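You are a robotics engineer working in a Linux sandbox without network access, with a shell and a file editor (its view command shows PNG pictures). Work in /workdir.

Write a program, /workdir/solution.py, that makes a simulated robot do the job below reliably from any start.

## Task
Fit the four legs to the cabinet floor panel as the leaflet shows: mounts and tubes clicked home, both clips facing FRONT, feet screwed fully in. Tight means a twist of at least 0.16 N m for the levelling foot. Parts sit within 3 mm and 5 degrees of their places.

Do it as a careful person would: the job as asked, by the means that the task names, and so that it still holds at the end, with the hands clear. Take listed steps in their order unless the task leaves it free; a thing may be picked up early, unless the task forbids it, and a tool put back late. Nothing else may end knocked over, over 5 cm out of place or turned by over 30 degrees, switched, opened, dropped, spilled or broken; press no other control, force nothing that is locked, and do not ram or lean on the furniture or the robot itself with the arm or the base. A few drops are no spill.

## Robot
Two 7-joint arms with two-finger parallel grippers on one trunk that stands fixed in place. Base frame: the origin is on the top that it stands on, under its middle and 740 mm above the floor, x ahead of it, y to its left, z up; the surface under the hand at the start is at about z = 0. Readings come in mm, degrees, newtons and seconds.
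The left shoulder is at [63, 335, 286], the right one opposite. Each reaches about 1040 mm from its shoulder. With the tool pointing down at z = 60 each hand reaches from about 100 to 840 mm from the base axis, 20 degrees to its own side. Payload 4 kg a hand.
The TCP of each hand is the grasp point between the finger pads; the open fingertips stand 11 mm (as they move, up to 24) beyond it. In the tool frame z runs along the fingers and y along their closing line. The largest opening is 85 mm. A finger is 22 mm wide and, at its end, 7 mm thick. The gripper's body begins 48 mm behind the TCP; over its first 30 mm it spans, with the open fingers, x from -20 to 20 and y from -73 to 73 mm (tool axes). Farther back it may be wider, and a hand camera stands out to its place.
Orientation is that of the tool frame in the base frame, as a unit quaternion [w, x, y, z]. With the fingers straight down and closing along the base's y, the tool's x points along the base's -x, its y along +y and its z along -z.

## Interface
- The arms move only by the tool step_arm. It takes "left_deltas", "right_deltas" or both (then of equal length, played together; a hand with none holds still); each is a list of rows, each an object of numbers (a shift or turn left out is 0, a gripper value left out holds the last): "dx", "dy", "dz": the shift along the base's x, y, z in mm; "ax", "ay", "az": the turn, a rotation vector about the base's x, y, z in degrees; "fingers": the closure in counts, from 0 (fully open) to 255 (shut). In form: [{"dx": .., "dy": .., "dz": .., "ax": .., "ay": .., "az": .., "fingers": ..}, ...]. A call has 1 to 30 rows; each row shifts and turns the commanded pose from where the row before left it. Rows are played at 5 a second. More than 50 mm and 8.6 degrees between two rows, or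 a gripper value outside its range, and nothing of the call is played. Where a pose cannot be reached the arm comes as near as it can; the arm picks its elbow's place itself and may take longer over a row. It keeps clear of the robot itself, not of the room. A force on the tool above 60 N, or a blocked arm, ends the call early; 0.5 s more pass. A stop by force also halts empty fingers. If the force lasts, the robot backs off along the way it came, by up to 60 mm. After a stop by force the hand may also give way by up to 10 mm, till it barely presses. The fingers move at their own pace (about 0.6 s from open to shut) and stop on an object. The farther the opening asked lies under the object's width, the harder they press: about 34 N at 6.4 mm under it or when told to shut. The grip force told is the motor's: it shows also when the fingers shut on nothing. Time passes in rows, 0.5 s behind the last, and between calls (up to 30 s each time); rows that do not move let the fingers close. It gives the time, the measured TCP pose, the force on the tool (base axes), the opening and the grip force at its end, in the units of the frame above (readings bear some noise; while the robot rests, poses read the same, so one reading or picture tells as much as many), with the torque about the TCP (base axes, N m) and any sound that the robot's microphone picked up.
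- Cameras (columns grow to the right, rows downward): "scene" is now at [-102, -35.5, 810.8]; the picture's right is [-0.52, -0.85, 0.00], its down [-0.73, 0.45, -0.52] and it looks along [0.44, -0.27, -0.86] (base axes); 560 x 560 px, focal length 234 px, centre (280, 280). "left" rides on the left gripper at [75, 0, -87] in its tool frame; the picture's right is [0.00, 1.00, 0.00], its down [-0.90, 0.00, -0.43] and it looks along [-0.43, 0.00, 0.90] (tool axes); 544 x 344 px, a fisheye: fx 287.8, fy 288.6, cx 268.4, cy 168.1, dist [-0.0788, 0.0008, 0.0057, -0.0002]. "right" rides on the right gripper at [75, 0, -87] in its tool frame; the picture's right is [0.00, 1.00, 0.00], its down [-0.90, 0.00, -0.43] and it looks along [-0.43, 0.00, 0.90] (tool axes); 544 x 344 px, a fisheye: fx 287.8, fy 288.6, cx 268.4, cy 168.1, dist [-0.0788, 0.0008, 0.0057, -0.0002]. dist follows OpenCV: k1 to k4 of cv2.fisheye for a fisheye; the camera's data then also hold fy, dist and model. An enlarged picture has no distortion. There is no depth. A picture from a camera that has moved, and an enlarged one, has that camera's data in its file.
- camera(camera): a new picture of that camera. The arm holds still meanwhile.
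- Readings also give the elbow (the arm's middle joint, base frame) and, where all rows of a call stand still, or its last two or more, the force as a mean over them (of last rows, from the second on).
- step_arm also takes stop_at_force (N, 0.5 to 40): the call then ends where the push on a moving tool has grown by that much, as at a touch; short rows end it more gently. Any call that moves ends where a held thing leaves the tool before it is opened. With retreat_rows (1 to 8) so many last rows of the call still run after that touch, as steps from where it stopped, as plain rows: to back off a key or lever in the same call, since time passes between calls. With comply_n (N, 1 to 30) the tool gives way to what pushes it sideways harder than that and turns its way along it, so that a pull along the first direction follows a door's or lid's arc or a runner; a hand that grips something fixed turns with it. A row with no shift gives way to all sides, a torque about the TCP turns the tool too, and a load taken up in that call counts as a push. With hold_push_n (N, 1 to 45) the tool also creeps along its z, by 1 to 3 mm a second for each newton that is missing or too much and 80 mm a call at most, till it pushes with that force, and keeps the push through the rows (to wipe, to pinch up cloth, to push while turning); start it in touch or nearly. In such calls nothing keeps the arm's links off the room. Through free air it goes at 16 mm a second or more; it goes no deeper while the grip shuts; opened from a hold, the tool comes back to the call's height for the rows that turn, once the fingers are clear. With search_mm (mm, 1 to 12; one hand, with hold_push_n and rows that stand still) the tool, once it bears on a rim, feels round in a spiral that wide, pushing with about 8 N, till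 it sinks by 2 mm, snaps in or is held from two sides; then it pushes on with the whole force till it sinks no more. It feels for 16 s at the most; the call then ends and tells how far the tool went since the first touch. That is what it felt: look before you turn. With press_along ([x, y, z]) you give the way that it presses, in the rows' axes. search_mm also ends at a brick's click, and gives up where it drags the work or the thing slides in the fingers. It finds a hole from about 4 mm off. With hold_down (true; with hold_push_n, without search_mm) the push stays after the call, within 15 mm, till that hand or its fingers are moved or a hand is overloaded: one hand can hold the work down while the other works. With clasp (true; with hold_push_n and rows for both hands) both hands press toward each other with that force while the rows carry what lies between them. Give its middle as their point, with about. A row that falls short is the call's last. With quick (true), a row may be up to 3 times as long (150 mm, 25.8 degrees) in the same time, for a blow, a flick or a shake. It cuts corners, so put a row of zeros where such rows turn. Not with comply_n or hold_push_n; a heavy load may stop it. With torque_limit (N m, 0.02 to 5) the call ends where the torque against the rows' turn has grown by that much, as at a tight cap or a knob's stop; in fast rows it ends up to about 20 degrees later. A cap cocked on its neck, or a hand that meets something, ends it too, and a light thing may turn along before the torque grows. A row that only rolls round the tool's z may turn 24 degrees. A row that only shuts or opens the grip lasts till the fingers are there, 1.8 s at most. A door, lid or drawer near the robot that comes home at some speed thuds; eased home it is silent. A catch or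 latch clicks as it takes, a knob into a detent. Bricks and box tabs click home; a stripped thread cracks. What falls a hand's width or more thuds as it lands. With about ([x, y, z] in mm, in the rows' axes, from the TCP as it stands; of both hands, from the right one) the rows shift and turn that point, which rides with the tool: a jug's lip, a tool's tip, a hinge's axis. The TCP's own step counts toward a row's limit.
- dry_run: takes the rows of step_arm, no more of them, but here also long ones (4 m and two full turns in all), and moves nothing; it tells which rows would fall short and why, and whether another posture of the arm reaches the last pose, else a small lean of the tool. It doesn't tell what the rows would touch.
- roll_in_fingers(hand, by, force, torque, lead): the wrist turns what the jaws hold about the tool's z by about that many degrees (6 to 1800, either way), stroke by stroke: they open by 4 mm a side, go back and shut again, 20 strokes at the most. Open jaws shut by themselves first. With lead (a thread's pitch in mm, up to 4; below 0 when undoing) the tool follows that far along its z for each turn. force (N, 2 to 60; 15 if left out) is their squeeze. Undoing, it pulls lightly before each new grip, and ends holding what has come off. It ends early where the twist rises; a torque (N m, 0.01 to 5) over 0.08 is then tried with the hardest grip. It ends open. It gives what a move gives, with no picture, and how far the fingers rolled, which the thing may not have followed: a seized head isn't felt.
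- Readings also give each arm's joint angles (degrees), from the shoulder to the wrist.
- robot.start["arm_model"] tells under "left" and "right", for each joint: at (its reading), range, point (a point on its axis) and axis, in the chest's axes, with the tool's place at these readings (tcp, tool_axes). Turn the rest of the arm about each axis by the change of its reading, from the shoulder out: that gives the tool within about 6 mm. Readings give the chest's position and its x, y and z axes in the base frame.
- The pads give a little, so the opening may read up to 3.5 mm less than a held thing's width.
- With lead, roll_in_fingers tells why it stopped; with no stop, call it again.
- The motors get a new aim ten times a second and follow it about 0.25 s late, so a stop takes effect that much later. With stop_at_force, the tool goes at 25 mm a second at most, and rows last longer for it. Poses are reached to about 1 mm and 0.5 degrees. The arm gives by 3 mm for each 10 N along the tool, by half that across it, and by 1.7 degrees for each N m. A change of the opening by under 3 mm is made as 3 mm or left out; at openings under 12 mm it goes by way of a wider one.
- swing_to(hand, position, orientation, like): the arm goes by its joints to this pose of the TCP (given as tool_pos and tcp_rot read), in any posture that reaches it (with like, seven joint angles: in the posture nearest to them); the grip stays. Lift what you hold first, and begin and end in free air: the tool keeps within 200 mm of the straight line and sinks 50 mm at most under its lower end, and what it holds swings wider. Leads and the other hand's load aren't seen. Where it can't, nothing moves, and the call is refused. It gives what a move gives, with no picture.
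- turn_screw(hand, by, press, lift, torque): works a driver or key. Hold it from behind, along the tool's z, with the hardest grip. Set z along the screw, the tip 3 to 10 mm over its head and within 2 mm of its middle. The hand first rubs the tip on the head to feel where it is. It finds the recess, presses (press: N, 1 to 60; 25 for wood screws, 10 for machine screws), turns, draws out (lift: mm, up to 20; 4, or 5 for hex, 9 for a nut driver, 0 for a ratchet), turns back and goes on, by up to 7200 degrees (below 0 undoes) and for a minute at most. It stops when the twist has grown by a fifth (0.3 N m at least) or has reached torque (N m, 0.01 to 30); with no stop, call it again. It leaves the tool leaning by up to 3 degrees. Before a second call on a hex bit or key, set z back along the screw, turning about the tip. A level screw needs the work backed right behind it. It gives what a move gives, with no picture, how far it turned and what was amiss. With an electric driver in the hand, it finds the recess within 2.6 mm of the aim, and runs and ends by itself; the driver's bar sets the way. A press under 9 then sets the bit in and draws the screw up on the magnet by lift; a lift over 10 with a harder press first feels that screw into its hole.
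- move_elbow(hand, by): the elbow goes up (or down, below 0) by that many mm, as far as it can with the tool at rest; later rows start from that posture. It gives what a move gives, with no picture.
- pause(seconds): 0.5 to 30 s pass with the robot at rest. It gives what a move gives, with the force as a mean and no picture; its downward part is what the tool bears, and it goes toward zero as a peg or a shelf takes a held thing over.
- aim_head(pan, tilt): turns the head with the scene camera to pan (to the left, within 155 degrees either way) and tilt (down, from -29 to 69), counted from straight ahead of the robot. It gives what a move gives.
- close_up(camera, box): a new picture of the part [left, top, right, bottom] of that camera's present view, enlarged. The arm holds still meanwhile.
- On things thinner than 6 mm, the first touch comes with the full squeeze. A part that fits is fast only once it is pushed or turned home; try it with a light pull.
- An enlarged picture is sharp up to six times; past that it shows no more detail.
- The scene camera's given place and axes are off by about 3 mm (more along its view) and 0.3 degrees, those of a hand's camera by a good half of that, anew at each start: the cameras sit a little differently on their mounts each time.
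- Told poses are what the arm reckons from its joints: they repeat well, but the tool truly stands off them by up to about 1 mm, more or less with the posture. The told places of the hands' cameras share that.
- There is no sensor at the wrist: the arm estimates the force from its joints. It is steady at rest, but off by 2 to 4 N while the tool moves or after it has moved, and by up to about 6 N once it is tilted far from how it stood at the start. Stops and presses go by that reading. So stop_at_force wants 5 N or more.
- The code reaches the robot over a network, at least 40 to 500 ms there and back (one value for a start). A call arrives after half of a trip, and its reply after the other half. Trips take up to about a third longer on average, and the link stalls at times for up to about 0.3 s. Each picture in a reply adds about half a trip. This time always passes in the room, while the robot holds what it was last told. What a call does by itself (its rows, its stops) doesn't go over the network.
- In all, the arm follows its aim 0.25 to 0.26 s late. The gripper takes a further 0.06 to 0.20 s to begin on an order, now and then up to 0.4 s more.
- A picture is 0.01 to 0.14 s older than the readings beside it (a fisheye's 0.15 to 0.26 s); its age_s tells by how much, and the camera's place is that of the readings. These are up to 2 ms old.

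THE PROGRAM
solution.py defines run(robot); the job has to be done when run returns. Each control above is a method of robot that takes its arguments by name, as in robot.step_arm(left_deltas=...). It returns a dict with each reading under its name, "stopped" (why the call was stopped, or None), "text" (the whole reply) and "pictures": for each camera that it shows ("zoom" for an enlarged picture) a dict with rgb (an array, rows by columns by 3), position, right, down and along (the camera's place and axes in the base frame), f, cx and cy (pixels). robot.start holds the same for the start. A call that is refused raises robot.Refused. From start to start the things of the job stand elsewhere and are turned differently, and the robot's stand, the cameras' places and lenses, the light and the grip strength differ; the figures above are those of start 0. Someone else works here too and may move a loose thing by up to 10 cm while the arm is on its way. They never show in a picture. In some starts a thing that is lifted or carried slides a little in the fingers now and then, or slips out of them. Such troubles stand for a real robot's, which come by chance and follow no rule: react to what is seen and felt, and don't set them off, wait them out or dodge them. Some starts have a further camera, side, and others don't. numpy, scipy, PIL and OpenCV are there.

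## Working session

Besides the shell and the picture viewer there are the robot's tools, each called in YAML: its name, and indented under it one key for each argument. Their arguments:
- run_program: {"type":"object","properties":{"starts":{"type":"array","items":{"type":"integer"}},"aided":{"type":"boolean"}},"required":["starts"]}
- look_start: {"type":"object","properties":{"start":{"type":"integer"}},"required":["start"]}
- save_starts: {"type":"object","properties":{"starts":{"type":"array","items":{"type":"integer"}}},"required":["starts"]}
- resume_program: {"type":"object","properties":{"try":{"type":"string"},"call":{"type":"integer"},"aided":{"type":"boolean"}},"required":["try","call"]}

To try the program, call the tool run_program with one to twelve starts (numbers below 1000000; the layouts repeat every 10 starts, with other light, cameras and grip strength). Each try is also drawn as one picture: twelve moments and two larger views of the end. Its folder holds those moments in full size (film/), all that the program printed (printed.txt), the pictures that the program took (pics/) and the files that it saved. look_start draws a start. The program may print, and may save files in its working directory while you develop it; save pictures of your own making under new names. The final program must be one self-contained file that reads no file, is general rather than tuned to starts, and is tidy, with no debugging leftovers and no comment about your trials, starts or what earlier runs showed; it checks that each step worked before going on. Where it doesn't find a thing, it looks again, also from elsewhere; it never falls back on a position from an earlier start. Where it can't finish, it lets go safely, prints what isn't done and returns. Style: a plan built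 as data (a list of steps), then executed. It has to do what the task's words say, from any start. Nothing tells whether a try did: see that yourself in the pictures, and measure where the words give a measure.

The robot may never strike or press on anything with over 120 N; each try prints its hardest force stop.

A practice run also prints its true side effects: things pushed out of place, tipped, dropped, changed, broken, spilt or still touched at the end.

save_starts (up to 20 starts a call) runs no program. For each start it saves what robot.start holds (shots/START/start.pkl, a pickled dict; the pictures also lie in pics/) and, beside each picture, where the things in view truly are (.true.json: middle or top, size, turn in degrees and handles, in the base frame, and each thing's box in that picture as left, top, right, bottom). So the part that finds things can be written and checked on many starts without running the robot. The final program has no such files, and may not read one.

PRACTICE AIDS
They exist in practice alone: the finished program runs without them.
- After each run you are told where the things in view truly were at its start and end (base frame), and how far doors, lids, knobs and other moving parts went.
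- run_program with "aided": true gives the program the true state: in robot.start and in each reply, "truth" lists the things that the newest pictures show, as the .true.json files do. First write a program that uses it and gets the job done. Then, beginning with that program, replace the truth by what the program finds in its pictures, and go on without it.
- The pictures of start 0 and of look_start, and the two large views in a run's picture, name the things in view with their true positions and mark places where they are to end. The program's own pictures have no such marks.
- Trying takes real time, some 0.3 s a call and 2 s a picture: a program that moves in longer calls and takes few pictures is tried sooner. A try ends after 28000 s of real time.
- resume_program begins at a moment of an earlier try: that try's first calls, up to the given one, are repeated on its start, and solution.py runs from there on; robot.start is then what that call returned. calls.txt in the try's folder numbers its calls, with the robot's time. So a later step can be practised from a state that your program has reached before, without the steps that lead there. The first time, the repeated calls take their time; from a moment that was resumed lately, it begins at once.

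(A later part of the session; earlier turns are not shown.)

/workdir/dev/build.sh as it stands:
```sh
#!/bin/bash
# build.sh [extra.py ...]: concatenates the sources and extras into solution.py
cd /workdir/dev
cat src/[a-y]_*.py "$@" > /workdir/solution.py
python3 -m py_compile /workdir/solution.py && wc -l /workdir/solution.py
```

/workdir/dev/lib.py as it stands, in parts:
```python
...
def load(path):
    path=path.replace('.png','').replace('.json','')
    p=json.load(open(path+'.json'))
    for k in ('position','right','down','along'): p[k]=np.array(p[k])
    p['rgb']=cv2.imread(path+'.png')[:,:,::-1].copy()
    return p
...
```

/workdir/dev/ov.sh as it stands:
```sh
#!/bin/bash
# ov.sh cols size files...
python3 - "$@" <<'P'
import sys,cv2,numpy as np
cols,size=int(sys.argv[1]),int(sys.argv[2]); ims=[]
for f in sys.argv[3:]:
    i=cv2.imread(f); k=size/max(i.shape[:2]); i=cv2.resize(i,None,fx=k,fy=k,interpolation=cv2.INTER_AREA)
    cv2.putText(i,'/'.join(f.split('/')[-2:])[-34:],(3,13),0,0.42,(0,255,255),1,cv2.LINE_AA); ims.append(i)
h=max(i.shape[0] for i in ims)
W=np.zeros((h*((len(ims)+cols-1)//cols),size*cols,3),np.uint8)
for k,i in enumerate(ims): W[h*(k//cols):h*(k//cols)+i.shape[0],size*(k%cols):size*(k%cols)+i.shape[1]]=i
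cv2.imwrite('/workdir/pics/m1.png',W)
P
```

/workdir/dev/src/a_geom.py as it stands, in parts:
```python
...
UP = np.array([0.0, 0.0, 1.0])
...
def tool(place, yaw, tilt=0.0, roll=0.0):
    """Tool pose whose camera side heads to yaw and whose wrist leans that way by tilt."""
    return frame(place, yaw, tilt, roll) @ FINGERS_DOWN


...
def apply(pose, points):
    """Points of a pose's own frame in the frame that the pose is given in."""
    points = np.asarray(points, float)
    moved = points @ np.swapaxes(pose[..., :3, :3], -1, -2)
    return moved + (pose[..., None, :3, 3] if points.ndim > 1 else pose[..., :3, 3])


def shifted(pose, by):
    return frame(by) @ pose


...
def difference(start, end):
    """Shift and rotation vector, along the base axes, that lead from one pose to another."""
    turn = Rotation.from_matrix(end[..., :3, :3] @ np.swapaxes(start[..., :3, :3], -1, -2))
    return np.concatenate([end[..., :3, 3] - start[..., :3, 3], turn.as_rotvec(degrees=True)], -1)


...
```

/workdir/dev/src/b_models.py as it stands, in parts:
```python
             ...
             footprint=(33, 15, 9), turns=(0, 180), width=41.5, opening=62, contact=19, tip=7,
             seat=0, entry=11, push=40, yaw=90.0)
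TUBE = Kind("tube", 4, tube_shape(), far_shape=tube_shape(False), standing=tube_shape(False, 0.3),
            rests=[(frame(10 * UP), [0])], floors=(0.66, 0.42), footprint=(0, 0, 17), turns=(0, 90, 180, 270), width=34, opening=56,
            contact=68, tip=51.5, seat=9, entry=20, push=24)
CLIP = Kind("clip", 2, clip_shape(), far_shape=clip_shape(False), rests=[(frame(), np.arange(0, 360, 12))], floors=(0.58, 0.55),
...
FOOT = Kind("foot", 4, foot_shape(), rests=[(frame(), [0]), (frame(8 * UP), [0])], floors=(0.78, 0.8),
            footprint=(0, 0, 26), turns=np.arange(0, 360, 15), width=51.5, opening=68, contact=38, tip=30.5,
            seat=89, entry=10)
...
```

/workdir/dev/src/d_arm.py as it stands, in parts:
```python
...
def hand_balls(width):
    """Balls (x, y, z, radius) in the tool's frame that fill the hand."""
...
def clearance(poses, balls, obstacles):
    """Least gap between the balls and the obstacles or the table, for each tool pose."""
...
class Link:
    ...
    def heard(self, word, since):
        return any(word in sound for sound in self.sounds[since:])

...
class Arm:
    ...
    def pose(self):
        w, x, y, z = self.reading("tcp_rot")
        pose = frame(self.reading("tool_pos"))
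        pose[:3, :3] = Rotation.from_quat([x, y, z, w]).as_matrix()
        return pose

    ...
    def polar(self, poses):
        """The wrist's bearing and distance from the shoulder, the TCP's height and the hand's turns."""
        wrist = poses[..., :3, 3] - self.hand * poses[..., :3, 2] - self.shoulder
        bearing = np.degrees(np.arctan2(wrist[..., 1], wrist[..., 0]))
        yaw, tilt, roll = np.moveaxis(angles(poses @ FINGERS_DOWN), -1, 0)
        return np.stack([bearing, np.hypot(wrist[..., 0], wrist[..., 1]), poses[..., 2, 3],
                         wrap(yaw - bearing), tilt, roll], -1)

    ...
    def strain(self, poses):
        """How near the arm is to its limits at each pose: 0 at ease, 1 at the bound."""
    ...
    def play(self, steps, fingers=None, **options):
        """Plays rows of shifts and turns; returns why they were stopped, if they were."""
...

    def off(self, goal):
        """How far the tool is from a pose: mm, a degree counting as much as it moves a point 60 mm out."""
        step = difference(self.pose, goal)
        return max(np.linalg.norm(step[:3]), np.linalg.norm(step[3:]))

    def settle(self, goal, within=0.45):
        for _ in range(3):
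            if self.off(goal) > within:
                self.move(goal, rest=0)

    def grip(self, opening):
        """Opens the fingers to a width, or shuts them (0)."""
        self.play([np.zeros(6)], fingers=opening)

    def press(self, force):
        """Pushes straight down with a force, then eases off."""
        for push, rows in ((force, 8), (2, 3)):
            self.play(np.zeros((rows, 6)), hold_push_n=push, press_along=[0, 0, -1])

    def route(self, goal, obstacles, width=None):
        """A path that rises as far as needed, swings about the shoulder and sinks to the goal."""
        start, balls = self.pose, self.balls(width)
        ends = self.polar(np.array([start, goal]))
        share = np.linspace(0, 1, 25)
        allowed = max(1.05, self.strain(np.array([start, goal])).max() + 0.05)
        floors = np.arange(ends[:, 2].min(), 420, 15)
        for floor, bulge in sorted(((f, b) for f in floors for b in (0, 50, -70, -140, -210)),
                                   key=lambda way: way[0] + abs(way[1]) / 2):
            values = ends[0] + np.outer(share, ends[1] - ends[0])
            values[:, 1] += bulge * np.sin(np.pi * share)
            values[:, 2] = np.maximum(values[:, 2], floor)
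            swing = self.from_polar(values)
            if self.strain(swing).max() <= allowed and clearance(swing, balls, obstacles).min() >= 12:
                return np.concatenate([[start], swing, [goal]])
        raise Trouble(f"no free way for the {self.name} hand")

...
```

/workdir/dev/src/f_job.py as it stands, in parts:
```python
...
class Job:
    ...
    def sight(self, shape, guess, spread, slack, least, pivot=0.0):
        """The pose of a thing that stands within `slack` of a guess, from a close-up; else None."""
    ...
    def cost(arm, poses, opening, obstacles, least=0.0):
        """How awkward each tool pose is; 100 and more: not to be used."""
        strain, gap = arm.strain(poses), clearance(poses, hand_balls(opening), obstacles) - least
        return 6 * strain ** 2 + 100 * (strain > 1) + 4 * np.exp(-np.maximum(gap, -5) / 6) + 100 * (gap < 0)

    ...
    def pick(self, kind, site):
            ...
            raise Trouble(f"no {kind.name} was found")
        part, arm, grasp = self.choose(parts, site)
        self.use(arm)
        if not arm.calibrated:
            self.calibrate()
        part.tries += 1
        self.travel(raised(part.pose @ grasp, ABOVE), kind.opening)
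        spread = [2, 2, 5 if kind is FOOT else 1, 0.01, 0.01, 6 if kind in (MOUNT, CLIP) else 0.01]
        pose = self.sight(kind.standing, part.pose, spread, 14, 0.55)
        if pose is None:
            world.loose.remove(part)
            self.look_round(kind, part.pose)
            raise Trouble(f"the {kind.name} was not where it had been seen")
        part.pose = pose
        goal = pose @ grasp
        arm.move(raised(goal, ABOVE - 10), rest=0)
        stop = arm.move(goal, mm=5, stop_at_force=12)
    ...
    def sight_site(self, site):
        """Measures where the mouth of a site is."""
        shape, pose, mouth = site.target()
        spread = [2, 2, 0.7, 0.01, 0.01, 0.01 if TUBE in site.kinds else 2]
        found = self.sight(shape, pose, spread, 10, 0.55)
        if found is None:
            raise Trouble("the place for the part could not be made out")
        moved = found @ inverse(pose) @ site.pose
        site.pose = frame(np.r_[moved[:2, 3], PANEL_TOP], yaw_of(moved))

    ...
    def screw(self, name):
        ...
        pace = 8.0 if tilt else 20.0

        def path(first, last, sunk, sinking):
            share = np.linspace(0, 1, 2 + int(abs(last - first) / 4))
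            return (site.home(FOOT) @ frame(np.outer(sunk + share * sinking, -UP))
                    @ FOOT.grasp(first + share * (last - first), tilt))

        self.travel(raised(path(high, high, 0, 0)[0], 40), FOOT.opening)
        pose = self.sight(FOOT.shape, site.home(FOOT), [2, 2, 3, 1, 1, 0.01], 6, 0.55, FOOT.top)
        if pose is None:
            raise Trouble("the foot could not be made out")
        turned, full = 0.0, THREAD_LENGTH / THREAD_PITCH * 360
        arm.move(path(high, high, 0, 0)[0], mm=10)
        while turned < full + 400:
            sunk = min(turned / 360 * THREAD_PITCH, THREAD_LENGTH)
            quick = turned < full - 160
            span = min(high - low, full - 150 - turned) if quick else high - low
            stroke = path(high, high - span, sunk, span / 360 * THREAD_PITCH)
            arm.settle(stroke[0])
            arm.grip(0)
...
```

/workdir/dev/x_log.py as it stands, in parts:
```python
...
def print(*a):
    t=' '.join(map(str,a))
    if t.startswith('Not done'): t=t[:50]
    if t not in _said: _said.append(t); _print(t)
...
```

```bash
cd /workdir/dev; sed -n '353,386p;523,534p' ../runs/015_start8/log.txt | sed "s/ \+/ /g; s/\[ /[/g; s/'//g; s/ step//; s/tube([^ ]*//; s/clip([^ ]*//" | grep -v ' [lr] 2 \[' | cut -c1-190; grep -o 'ount([0-9,-]*)' ../runs/015_start8/log.txt | uniq | tail -22 | tr '\n' ' '
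```

```text
 482.7 ===== screw the back left foot tight call 301
 482.7 strokes (right, 0.0, -94.0, 156.0) 
 487.3 #302 r 20 [455.6 -84.6 199.3 156.6 0.1 -0.1] F [0.3 -0.4 -0.4] T [-0.05, -0.14, 0.0] w 67.9 foot(456,-85,131)173/0 ount(456,-85,28)-90/0 
 487.3 sight [455.4 -84.7 109.1 0.7 0.2 -0. ] d [-0.5 0.4 1.1 -0. 0.2 0. ] score 0.94 n 147
 489.1 #304 r 5 [455.9 -85.1 160.1 156.5 0.1 -0.1] F [0.2 0.2 -0.2] T [-0.11, 0.01, 0.08] w 67.9 foot(456,-85,131)173/0 ount(456,-85,28)-90/0 
 493.7 #308 r 1 [455.4 -84.9 160.2 156.7 0.3 -0.1] F [0. 0.6 -0.5] T [-0.14, -0.04, -0.17] w 51.5 foot(456,-85,131)173/0 ount(456,-85,28)-90/0 
 501.4 #309 r 15 {torque_limit: 0.35} [455.6 -85.4 157.7 -93.1 0.4 0.1] F [2.2 -0.4 -1.6] T [-0.06, 0.18, 0.14] w 51.5 foot(456,-85,128)-77/0 ount(456,-85,28)-90/0 
 502.5 #310 r 1 [455.6 -85.4 157.7 -93.1 0.4 0.1] F [2.1 -0.3 -1.7] T [-0.03, 0.19, 0.15] w 67.9 foot(456,-85,128)-77/0 ount(456,-85,28)-90/0 
 506.4 #311 r 15 [455.7 -85.2 157.5 156.8 0.1 0.1] F [2.3 0.2 -0.2] T [-0.19, 0.33, 0.01] w 67.9 foot(456,-85,128)-77/0 ount(456,-85,28)-90/0 
 508.8 #313 r 1 [455.5 -85.2 156.7 156.7 0.1 0.1] F [0.3 0.9 -0.6] T [-0.3, 0.08, 0.05] w 52.1 foot(456,-85,128)-77/0 ount(456,-85,28)-90/0 
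 513.1 #314 r 15 {torque_limit: 0.35} [455.5 -84.6 154.2 -93.8 0.2 -0. ] F [-1.1 0.4 -0.9] T [0.08, 0.03, -0.06] w 51.5 foot(455,-85,125)33/0 ount(455,-85,28)-89/0 
 514.1 #315 r 1 [456.5 -84.7 154.3 -93.3 0.2 -0. ] F [0.5 -0.1 0.5] T [0.0, -0.09, 0.04] w 68.5 foot(455,-85,125)33/0 ount(455,-85,28)-89/0 
 518.0 #316 r 15 [456. -85.2 154.1 157. 0.1 0.1] F [0.2 0.5 -0.2] T [-0.14, -0.2, 0.09] w 68.5 foot(455,-85,125)33/0 ount(455,-85,28)-89/0 
 519.6 #317 r 1 [456. -85. 154.3 157. 0.1 0.1] F [0. 0.9 -0.4] T [-0.17, -0.22, 0.13] w 51.5 foot(455,-85,125)33/0 ount(455,-85,28)-89/0 
 523.9 #318 r 15 {torque_limit: 0.35} [455.9 -84.4 152.1 -93. 0.3 0.2] F [1.1 -0.6 1.1] T [0.36, -0.07, 0.06] w 51.5 foot(456,-85,123)143/0 ount(456,-85,29)-91/0 
 525.1 #319 r 1 [455.8 -85.5 151.1 -93. 0.3 0.2] F [0.6 0.9 0. ] T [-0.06, -0.03, 0.08] w 68.5 foot(456,-85,123)143/0 ount(456,-85,29)-91/0 
 529.0 #320 r 15 [456.6 -85.2 151.6 156.9 0.3 -0.2] F [1.2 1. -0.4] T [-0.04, 0.21, -0.12] w 68.5 foot(456,-85,123)143/0 ount(456,-85,29)-91/0 
 531.6 #322 r 1 [455.5 -84.9 151.3 156.9 -0.2 0.3] F [0.8 -1.5 0. ] T [0.31, 0.18, -0.07] w 51.5 foot(456,-85,123)143/0 ount(456,-85,29)-91/0 
 536.4 #323 r 11 {torque_limit: 0.35} [456.3 -85.5 149.9 -22.8 -0.4 0.3] F [3.6 -0.7 -0.8] T [-0.12, 0.14, 0.09] w 51.5 foot(456,-85,121)-37/0 ount(456,-85,29)-91/0 
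 537.6 #324 r 1 [455.5 -85.4 149.7 -23. -0.4 0.4] F [1.9 -1. 0.2] T [0.1, 0.28, 0.05] w 68.5 foot(456,-85,121)-37/0 ount(456,-85,29)-91/0 
 540.6 #325 r 11 [455.4 -85.1 149. 157.2 -0.2 0.3] F [-0.6 -0.7 1. ] T [0.11, -0.11, 0.06] w 68.5 foot(456,-85,121)-37/0 ount(456,-85,29)-91/0 
 545.4 #329 r 1 [455.4 -85.1 148.5 157. 0. 0.1] F [0.7 1.3 -0.3] T [-0.29, 0.12, 0.0] w 51.5 foot(456,-85,121)-37/0 ount(456,-85,29)-91/0 
 552.8 #330 r 30 {torque_limit: 0.2} [455.9 -84.9 147.6 82.6 0. 0.2] F [1.3 3.3 -0.6] T [-0.36, 0.12, 0.13] w 51.5 foot(456,-85,120)-111/0 ount(456,-85,29)-91/0 
 559.9 #331 r 30 {torque_limit: 0.2} [456.3 -85.4 147.1 10.6 -0.1 -0. ] F [0.6 -2.1 0.2] T [0.11, 0.04, 0.03] w 51.5 stopped in row 30 (right hand): the torque grew by the amount asked; the 
 561.6 #332 r 1 [456.3 -85.2 145.7 10.6 -0.1 -0. ] F [0.5 0.8 0.8] T [-0.12, 0.07, 0.01] w 67.9 foot(456,-85,119)177/0 ount(456,-85,29)-91/0 
 563.2 #333 r 5 [456.1 -85.3 185.9 10.6 -0.2 -0. ] F [0.3 0.9 -0.2] T [-0.06, -0.12, -0.06] w 68.5 foot(456,-85,119)177/0 ount(456,-85,29)-91/0 
 758.5 ===== screw the front left foot tight call 454
 758.5 strokes (left, 0.0, -186.0, 64.0) 
 763.5 #455 l 22 [295.8 -85.1 199.7 64.4 -0. 0. ] F [-0.3 -1.1 -1. ] T [0.0, 0.12, -0.15] w 68.8   ount(296,-84,28)-90/0 foot(296,-84,131)-149/0
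 763.5 sight [296.6 -83.6 109.6 0.4 -0.1 0.1] d [0.6 1.8 1.6 0.1 -0.1 -0. ] score 0.92 n 147
 765.5 #457 l 6 [296. -85.9 159.4 64.4 -0. 0. ] F [0.5 -1.3 0.4] T [0.07, 0.09, -0.25] w 68.8   ount(296,-84,28)-90/0 foot(296,-84,131)-149/0
 769.9 #461 l 1 [296.1 -84.8 160. 64.9 -0. 0. ] F [-0.8 -5.1 -0.2] T [0.5, 0.01, -0.01] w 51.5   ount(296,-84,28)-90/0 foot(296,-84,131)-149/0
 774.4 #462 l 15 {torque_limit: 0.35} [296.4 -85.5 158.4 174.6 0.1 -0.1] F [2.6 -0.9 1.4] T [0.37, 0.4, -0.36] w 51.5 heard: pop   ount(296,-85,29)-91/0 foot(296,-85,129)-39/0
 775.3 #463 l 1 [296.2 -85.6 157. 174.6 -0. -0.1] F [1.8 -2.8 0.4] T [0.39, 0.18, -0.32] w 67.9   ount(296,-85,29)-91/0 foot(296,-85,129)-39/0
 779.2 #464 l 15 [296.1 -85.7 157. 65.1 0.1 -0.2] F [1.6 -1.6 -1.1] T [-0.07, 0.35, -0.04] w 68.5   ount(296,-85,29)-91/0 foot(296,-85,129)-39/0
ount(456,-275,28) ount(296,-85,28) ount(296,-275,28) ount(296,-85,28) ount(296,-275,28) ount(456,-85,28) ount(455,-85,28) ount(456,-85,29) ount(456,-275,28) ount(296,-85,28) ount(296,-84,28) ount(296,-85,29) ount(296,-85,30) ount(296,-85,29) ount(296,-85,30) ount(296,-85,29) ount(296,-85,30) ount(296,-84,29) ount(296,-85,29) ount(296,-85,30) ount(296,-85,31) ount(296,-84,29) 
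```

```bash
cd /workdir/dev; sed -n '448,470p' ../runs/015_start8/log.txt | sed "s/ \+/ /g; s/\[ /[/g; s/'//g; s/ step//; s/T \[[^]]*\]//" | cut -c1-170; echo; grep -B6 -m1 'no free way' ../runs/015_start5/log.txt | sed "s/ \+/ /g; s/\[ /[/g; s/'//g; s/ step//; s/T \[[^]]*\]//" | cut -c1-170; grep choose ../runs/015_start5/log.txt | tail -2;  grep -m1 'm(' ../runs/015_start5/log.txt
```

```text
 657.8 ===== set the front left foot in call 388
 657.8 PICK foot 
 657.8 choose right [332.3 -485.9 8. -0.2 -0. -0. ] grasp [-45. -0. 0.] 
 664.1 #389 r 24 [331.6 -485.6 119.3 -45.3 0.1 -0. ] F [0.9 0.8 1.7]  w 69.1 foot(330,-482,30)-90/0
 664.1 sight [329.9 -481.4 8.8 -0.2 -0. -0. ] d [-2.4 4.5 0.8 -0. -0. 0. ] score 0.61 n 147
 665.4 #391 r 2 [330.9 -481.2 110.4 -45.2 0.1 0.1] F [0.1 -0.6 1. ]  w 69.1 foot(330,-482,30)-90/0
 668.3 #392 r 12 {stop_at_force: 12} [328.8 -481.6 59.6 -45.2 0.1 -0. ] F [-0.1 1.9 -0.4]  w 69.1 foot(330,-482,30)-90/0
 669.3 #393 r 2 [330.4 -481.9 60.9 -45.2 -0.4 0.2] F [1.2 0.6 -0.2]  w 69.1 foot(330,-482,30)-90/0
 670.2 #394 r 2 [330.1 -481. 59.3 -45.2 0.1 -0. ] F [0.7 0.3 -0.5]  w 69.1 foot(330,-482,30)-90/0
 671.2 #395 r 2 [330. -481.9 60.5 -45.2 -0. 0. ] F [0.9 -0.4 0.4]  w 69.1 foot(330,-482,30)-90/0
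 672.9 #396 r 1 [330. -481.8 60.4 -45.2 0.1 -0. ] F [0.5 -0.6 0.2]  w 50.8 foot(330,-482,30)-90/0
 674.8 #397 r 7 [330. -481.3 100.7 -45.2 0.1 -0. ] F [0.9 -0.5 -2. ]  w 50.8 foot(330,-481,71)-90/0
 674.8 sight_load foot contact [-0. -0.1 -13.7 -45. 0.3 -0.1] score 0.74 n 143
 674.8 INSERT 
 676.6 #399 r 13 [364.2 -374.5 126.9 -24.6 -0.1 -0.4] F [1.3 0. 0.7]  w 0.0 stopped in row 4 (right hand): the held thing left the tool; the commanded pose is now the mea
 676.6 LOOK_ROUND foot 
 678.0 #400 r 1 [364.2 -374.2 126.7 -24.6 0. -0.4] F [-0.8 0.6 -0.1]  w 85.2 
 680.7 #401 r 11 [372. -367.5 226.6 45.3 -15.1 -0.3] F [0.6 -1.3 -0.3]  w 85.2 
 680.7 take_in m4 f3 c2 t4 
 685.1 #403 r 18 [366.6 -384.5 224.9 -75.3 -15.2 0.1] F [2.4 -3.1 -0.1]  w 85.2 
 685.1 take_in m4 f3 c2 t4 
 688.8 #405 r 14 [60. -630. 330.2 -90. -0. 0.2] F [0.8 -1.5 -2. ]  w 85.2 
 688.8 take_in m4 f3 c2 t4 

 299.0 #180 l 2 [213.6 -356.3 137.6 -45.8 0.1 -0. ] F [0.1 -2.1 1. ]  w 56.4 tube(213,-355,55)-91/0
 302.0 #181 l 12 {stop_at_force: 12} [213.3 -355.5 86.8 -45.8 0.1 -0. ] F [1.2 -2.5 1.2]  w 56.4 tube(213,-355,55)-91/0
 303.1 #182 l 1 [213.3 -355.6 87.1 -45.8 0.1 -0. ] F [1.6 -2.1 1.1]  w 34.0 tube(213,-355,55)-91/0
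 305.1 #183 l 7 [212.9 -356. 127.3 -45.8 -0. 0. ] F [1.3 -1.7 -0.9]  w 34.0 tube(213,-356,95)-91/0
 305.1 sight_load tube contact [0.5 -0.1 -7.7 -45.4 -0.4 0.3] score 0.69 n 189
 305.1 INSERT 
 305.1 insert TROUBLE no free way for the left hand 
 254.7 choose right [ 287.9 -355.7   10.    -0.8    0.     0. ] grasp [-45.  22.   0.] 
 284.0 choose left [ 208.6 -354.7   10.    -0.8    0.     0. ] grasp [-45.  -0.   0.] 
  21.4 m(222,85,18) m(109,83,18) m(107,162,18) f(560,-408,8) f(130,-185,8) f(362,-474,8) c(450,66,0) c(379,139,0) t(208,-354,9) t(287,-355,9) t(367,-356,9) t(446,-358,9) m(220,164,18) f(72,-458,0)
```

```bash
cd /workdir/dev; grep -B8 -A2 -m1 '60 N\|above' ../runs/015_start4/log.txt | sed "s/ \+/ /g; s/\[ /[/g; s/'//g; s/ step//; s/T \[[^]]*\]//" | cut -c1-220; echo; grep -B5 -m1 'could not be made' ../runs/015_start3/log.txt | sed "s/ \+/ /g; s/\[ /[/g; s/'//g; s/ step//; s/T \[[^]]*\]//" | cut -c1-170; cat ../runs/015_start0/printed.txt
```

```text
 144.6 INSERT 
 148.5 #79 l 14 [199.1 -286.1 115. -0.2 0.2 0.6] F [-0.2 0.7 -2.1]  w 41.6 ount(198,-286,94)90/1
 148.5 sight_load mount contact [-0.9 -0.5 -11.1 -90. 0.3 -0.2] score 0.93 n 165
 148.5 sight [196.1 -285.5 19. 0.1 -0. 0. ] d [-2.3 0.7 0. 0. -0. 0. ] score 0.95 n 32
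 150.9 #82 l 7 [197.3 -285.3 64. -0.2 0.3 -0.1] F [1.2 0.1 -0.4]  w 41.6 ount(196,-285,43)90/1
 150.9 sight_load mount contact [-0.8 -0.5 -11.1 -90. 0.3 -0.2] score 0.87 n 165
 153.8 #84 l 10 {stop_at_force: 8} [196.9 -285.2 52.2 -0.2 0.3 -0.1] F [-1.6 -1. -0.3]  w 41.6 ount(196,-285,31)90/1
 155.1 #85 l 4 {stop_at_force: 8} [196.9 -285.8 50. -0.2 0.1 0.1] F [-1.8 2.1 5.5]  w 41.6 ount(196,-286,29)90/0
 157.0 #86 l 8 {hold_push_n: 40, press_along: [0, 0, -1]} [196.8 -285.4 46.7 -0.2 0.2 -0. ] F [-1.4 -0.4 0. ]  w 41.6 stopped in row 7 (left hand): the force on the tool passed its limit at 60 N (the readings are from af
 158.2 #87 l 3 {hold_push_n: 2, press_along: [0, 0, -1]} [196.8 -285.4 46.7 -0.2 0.2 -0. ] F [-1.5 0.1 2.4]  w 41.6 ount(195,-285,28)90/0
 159.2 #88 l 1 [196.9 -285.4 45.6 -0.2 0.2 -0. ] F [-0.5 -1. 0.1]  w 62.3 ount(195,-285,28)90/0

 423.9 sight_load clip contact [-1.1 -0.1 -15.9 0.6 -2.6 -0.1] score 0.76 n 188
 423.9 INSERT 
 427.9 #262 l 15 [209.5 -281. 173.1 2.6 -2.1 -0.3] F [2.7 0.8 0.4]  w 42.3 clip(204,-281,158)-88/2
 427.9 sight_load clip contact [-1.1 -0.1 -16. 0.5 -2.8 -0.1] score 0.80 n 190
 427.9 sight None score 0.53 n 246
 427.9 insert TROUBLE the place for the part could not be made out 
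slide the front left clip on: the clip did not go in
slide the front right clip on: the clip did not go in
Not done: slide the front right clip on; set the b
sim 539 real 381 calls 306 ssssssss
```

```bash
cd /workdir/dev; ls ../shots | tr '\n' ' '; cat > t20.py <<'E'
from lib import *
class R:
    class Refused(Exception): pass
    start=pickle.load(open('/workdir/shots/5/start.pkl','rb'))
j=Job(R); a=j.arms[1]
print(a.upper,a.fore,a.hand,a.shoulder,j.arms[0].shoulder)
for z in (87,127,160,190,220,250):
    p=tool((212.9,-356,z),-45.8); print(z,a.strain(p),a.polar(p))
E
python3 t20.py
```

```text
0 1 2 3 4 5 6 7 8 9 420.7733237742146 314.5085849384719 309.50003231017604 [ 59.9 330.1 285.6] [  59.9 -329.9  285.6]
87 0.6850194382746447 [-77.43 702.95  87.    31.63  -0.     0.  ]
127 0.8518189238015466 [-77.43 702.95 127.    31.63  -0.     0.  ]
160 1.073145342816531 [-77.43 702.95 160.    31.63  -0.     0.  ]
190 1.5234266689533023 [-77.43 702.95 190.    31.63  -0.     0.  ]
220 1.6666666666666667 [-77.43 702.95 220.    31.63  -0.     0.  ]
250 1.6666666666666667 [-77.43 702.95 250.    31.63  -0.     0.  ]
```

```bash
cd /workdir/dev; ls ../runs/015_start3/o26[0-9]*; ./ov.sh 3 420 ../runs/015_start3/o264_sight.jpg ../runs/015_start8/o390_sight.jpg ../runs/015_start8/o398_sight_load.jpg
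```

```text
../runs/015_start3/o261_sight_load.jpg
../runs/015_start3/o263_sight_load.jpg
../runs/015_start3/o264_sight.jpg
../runs/015_start3/o266_sight_load.jpg
../runs/015_start3/o267_sight.jpg
../runs/015_start3/o269_sight_load.jpg
```

View /workdir/pics/m1.png

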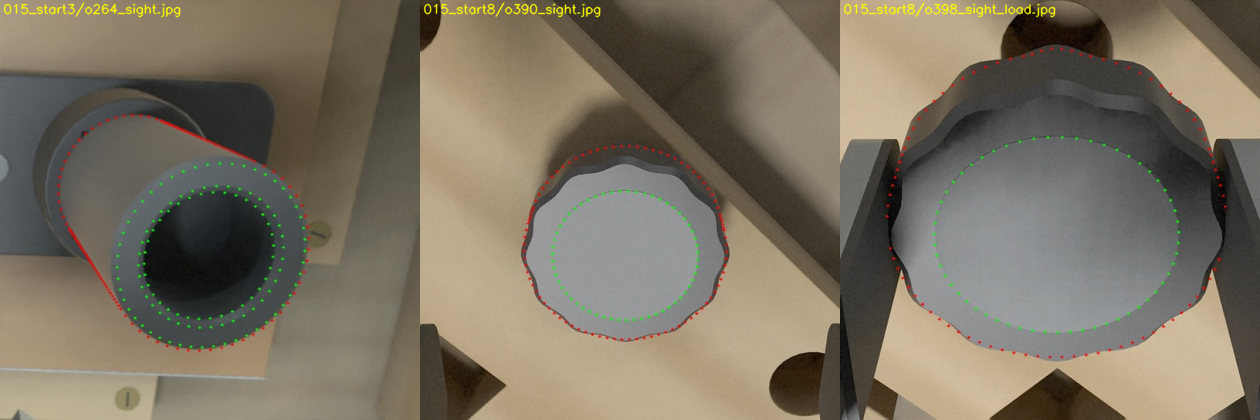

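```bash
cd /workdir/dev; python3 - <<'E'
import re
p='src/d_arm.py'; s=open(p).read()
old=s[s.index("    def off(self, goal):"):s.index("    def grip(self, opening):")]
new='''    def off(self, goal):
        """How far the tool is from a pose, in mm or degrees; its height counts half."""
        step = difference(self.pose, goal)
        return max(np.linalg.norm(step[:3] * [1, 1, 0.5]), np.linalg.norm(step[3:]))

    def settle(self, goal, within=0.6):
        """Corrects the pose by a part of what is missing, as the joints stick and then jump."""
        for _ in range(3):
            if self.off(goal) > within:
                self.play([0.7 * difference(self.pose, goal)])

'''
s=s.replace(old,new)
old=s[s.index("    def press(self, force):"):s.index("    def route(self")]
new='''    def press(self, force):
        """Pushes down, harder and harder, till something clicks; tells whether it did."""
        since = len(self.link.sounds)
        for share in (0.4, 0.7, 0.85, 1.0):
            self.play(np.zeros((5, 6)), hold_push_n=share * force, press_along=[0, 0, -1])
            if self.link.heard("snap", since):
                break
        self.play(np.zeros((3, 6)), hold_push_n=2, press_along=[0, 0, -1])
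        return self.link.heard("snap", since)

'''
s=s.replace(old,new)
open(p,'w').write(s)
p='src/f_job.py'; s=open(p).read()
s=s.replace("""        strain, gap = arm.strain(poses), clearance(poses, hand_balls(opening), obstacles) - least
""","""        lifted = poses.copy()
        lifted[..., 2, 3] = np.maximum(poses[..., 2, 3], 205)
        strain = np.maximum(arm.strain(poses), 0.9 * arm.strain(lifted))
        gap = clearance(poses, hand_balls(opening), obstacles) - least
""")
s=s.replace("self.sight(kind.standing, part.pose, spread, 14, 0.55)","self.sight(kind.standing, part.pose, spread, 14, 0.45)")
s=s.replace("self.sight(shape, pose, spread, 10, 0.55)","self.sight(shape, pose, spread, 10, 0.4)")
s=s.replace("6, 0.55, FOOT.top)","6, 0.45, FOOT.top)")
s=s.replace("""        turned, full = 0.0""","""        site.pose = shifted(site.pose, apply(pose, FOOT.top * UP) * [1, 1, 0] - site.pose[:3, 3] * [1, 1, 0])
        turned, full = 0.0""")
open(p,'w').write(s)
p='src/b_models.py'; s=open(p).read()
s=s.replace("entry=11, push=40","entry=11, push=42").replace("entry=20, push=24","entry=20, push=30")
open(p,'w').write(s)
E
./build.sh x_log.py
```

```text
1464 /workdir/solution.py
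```

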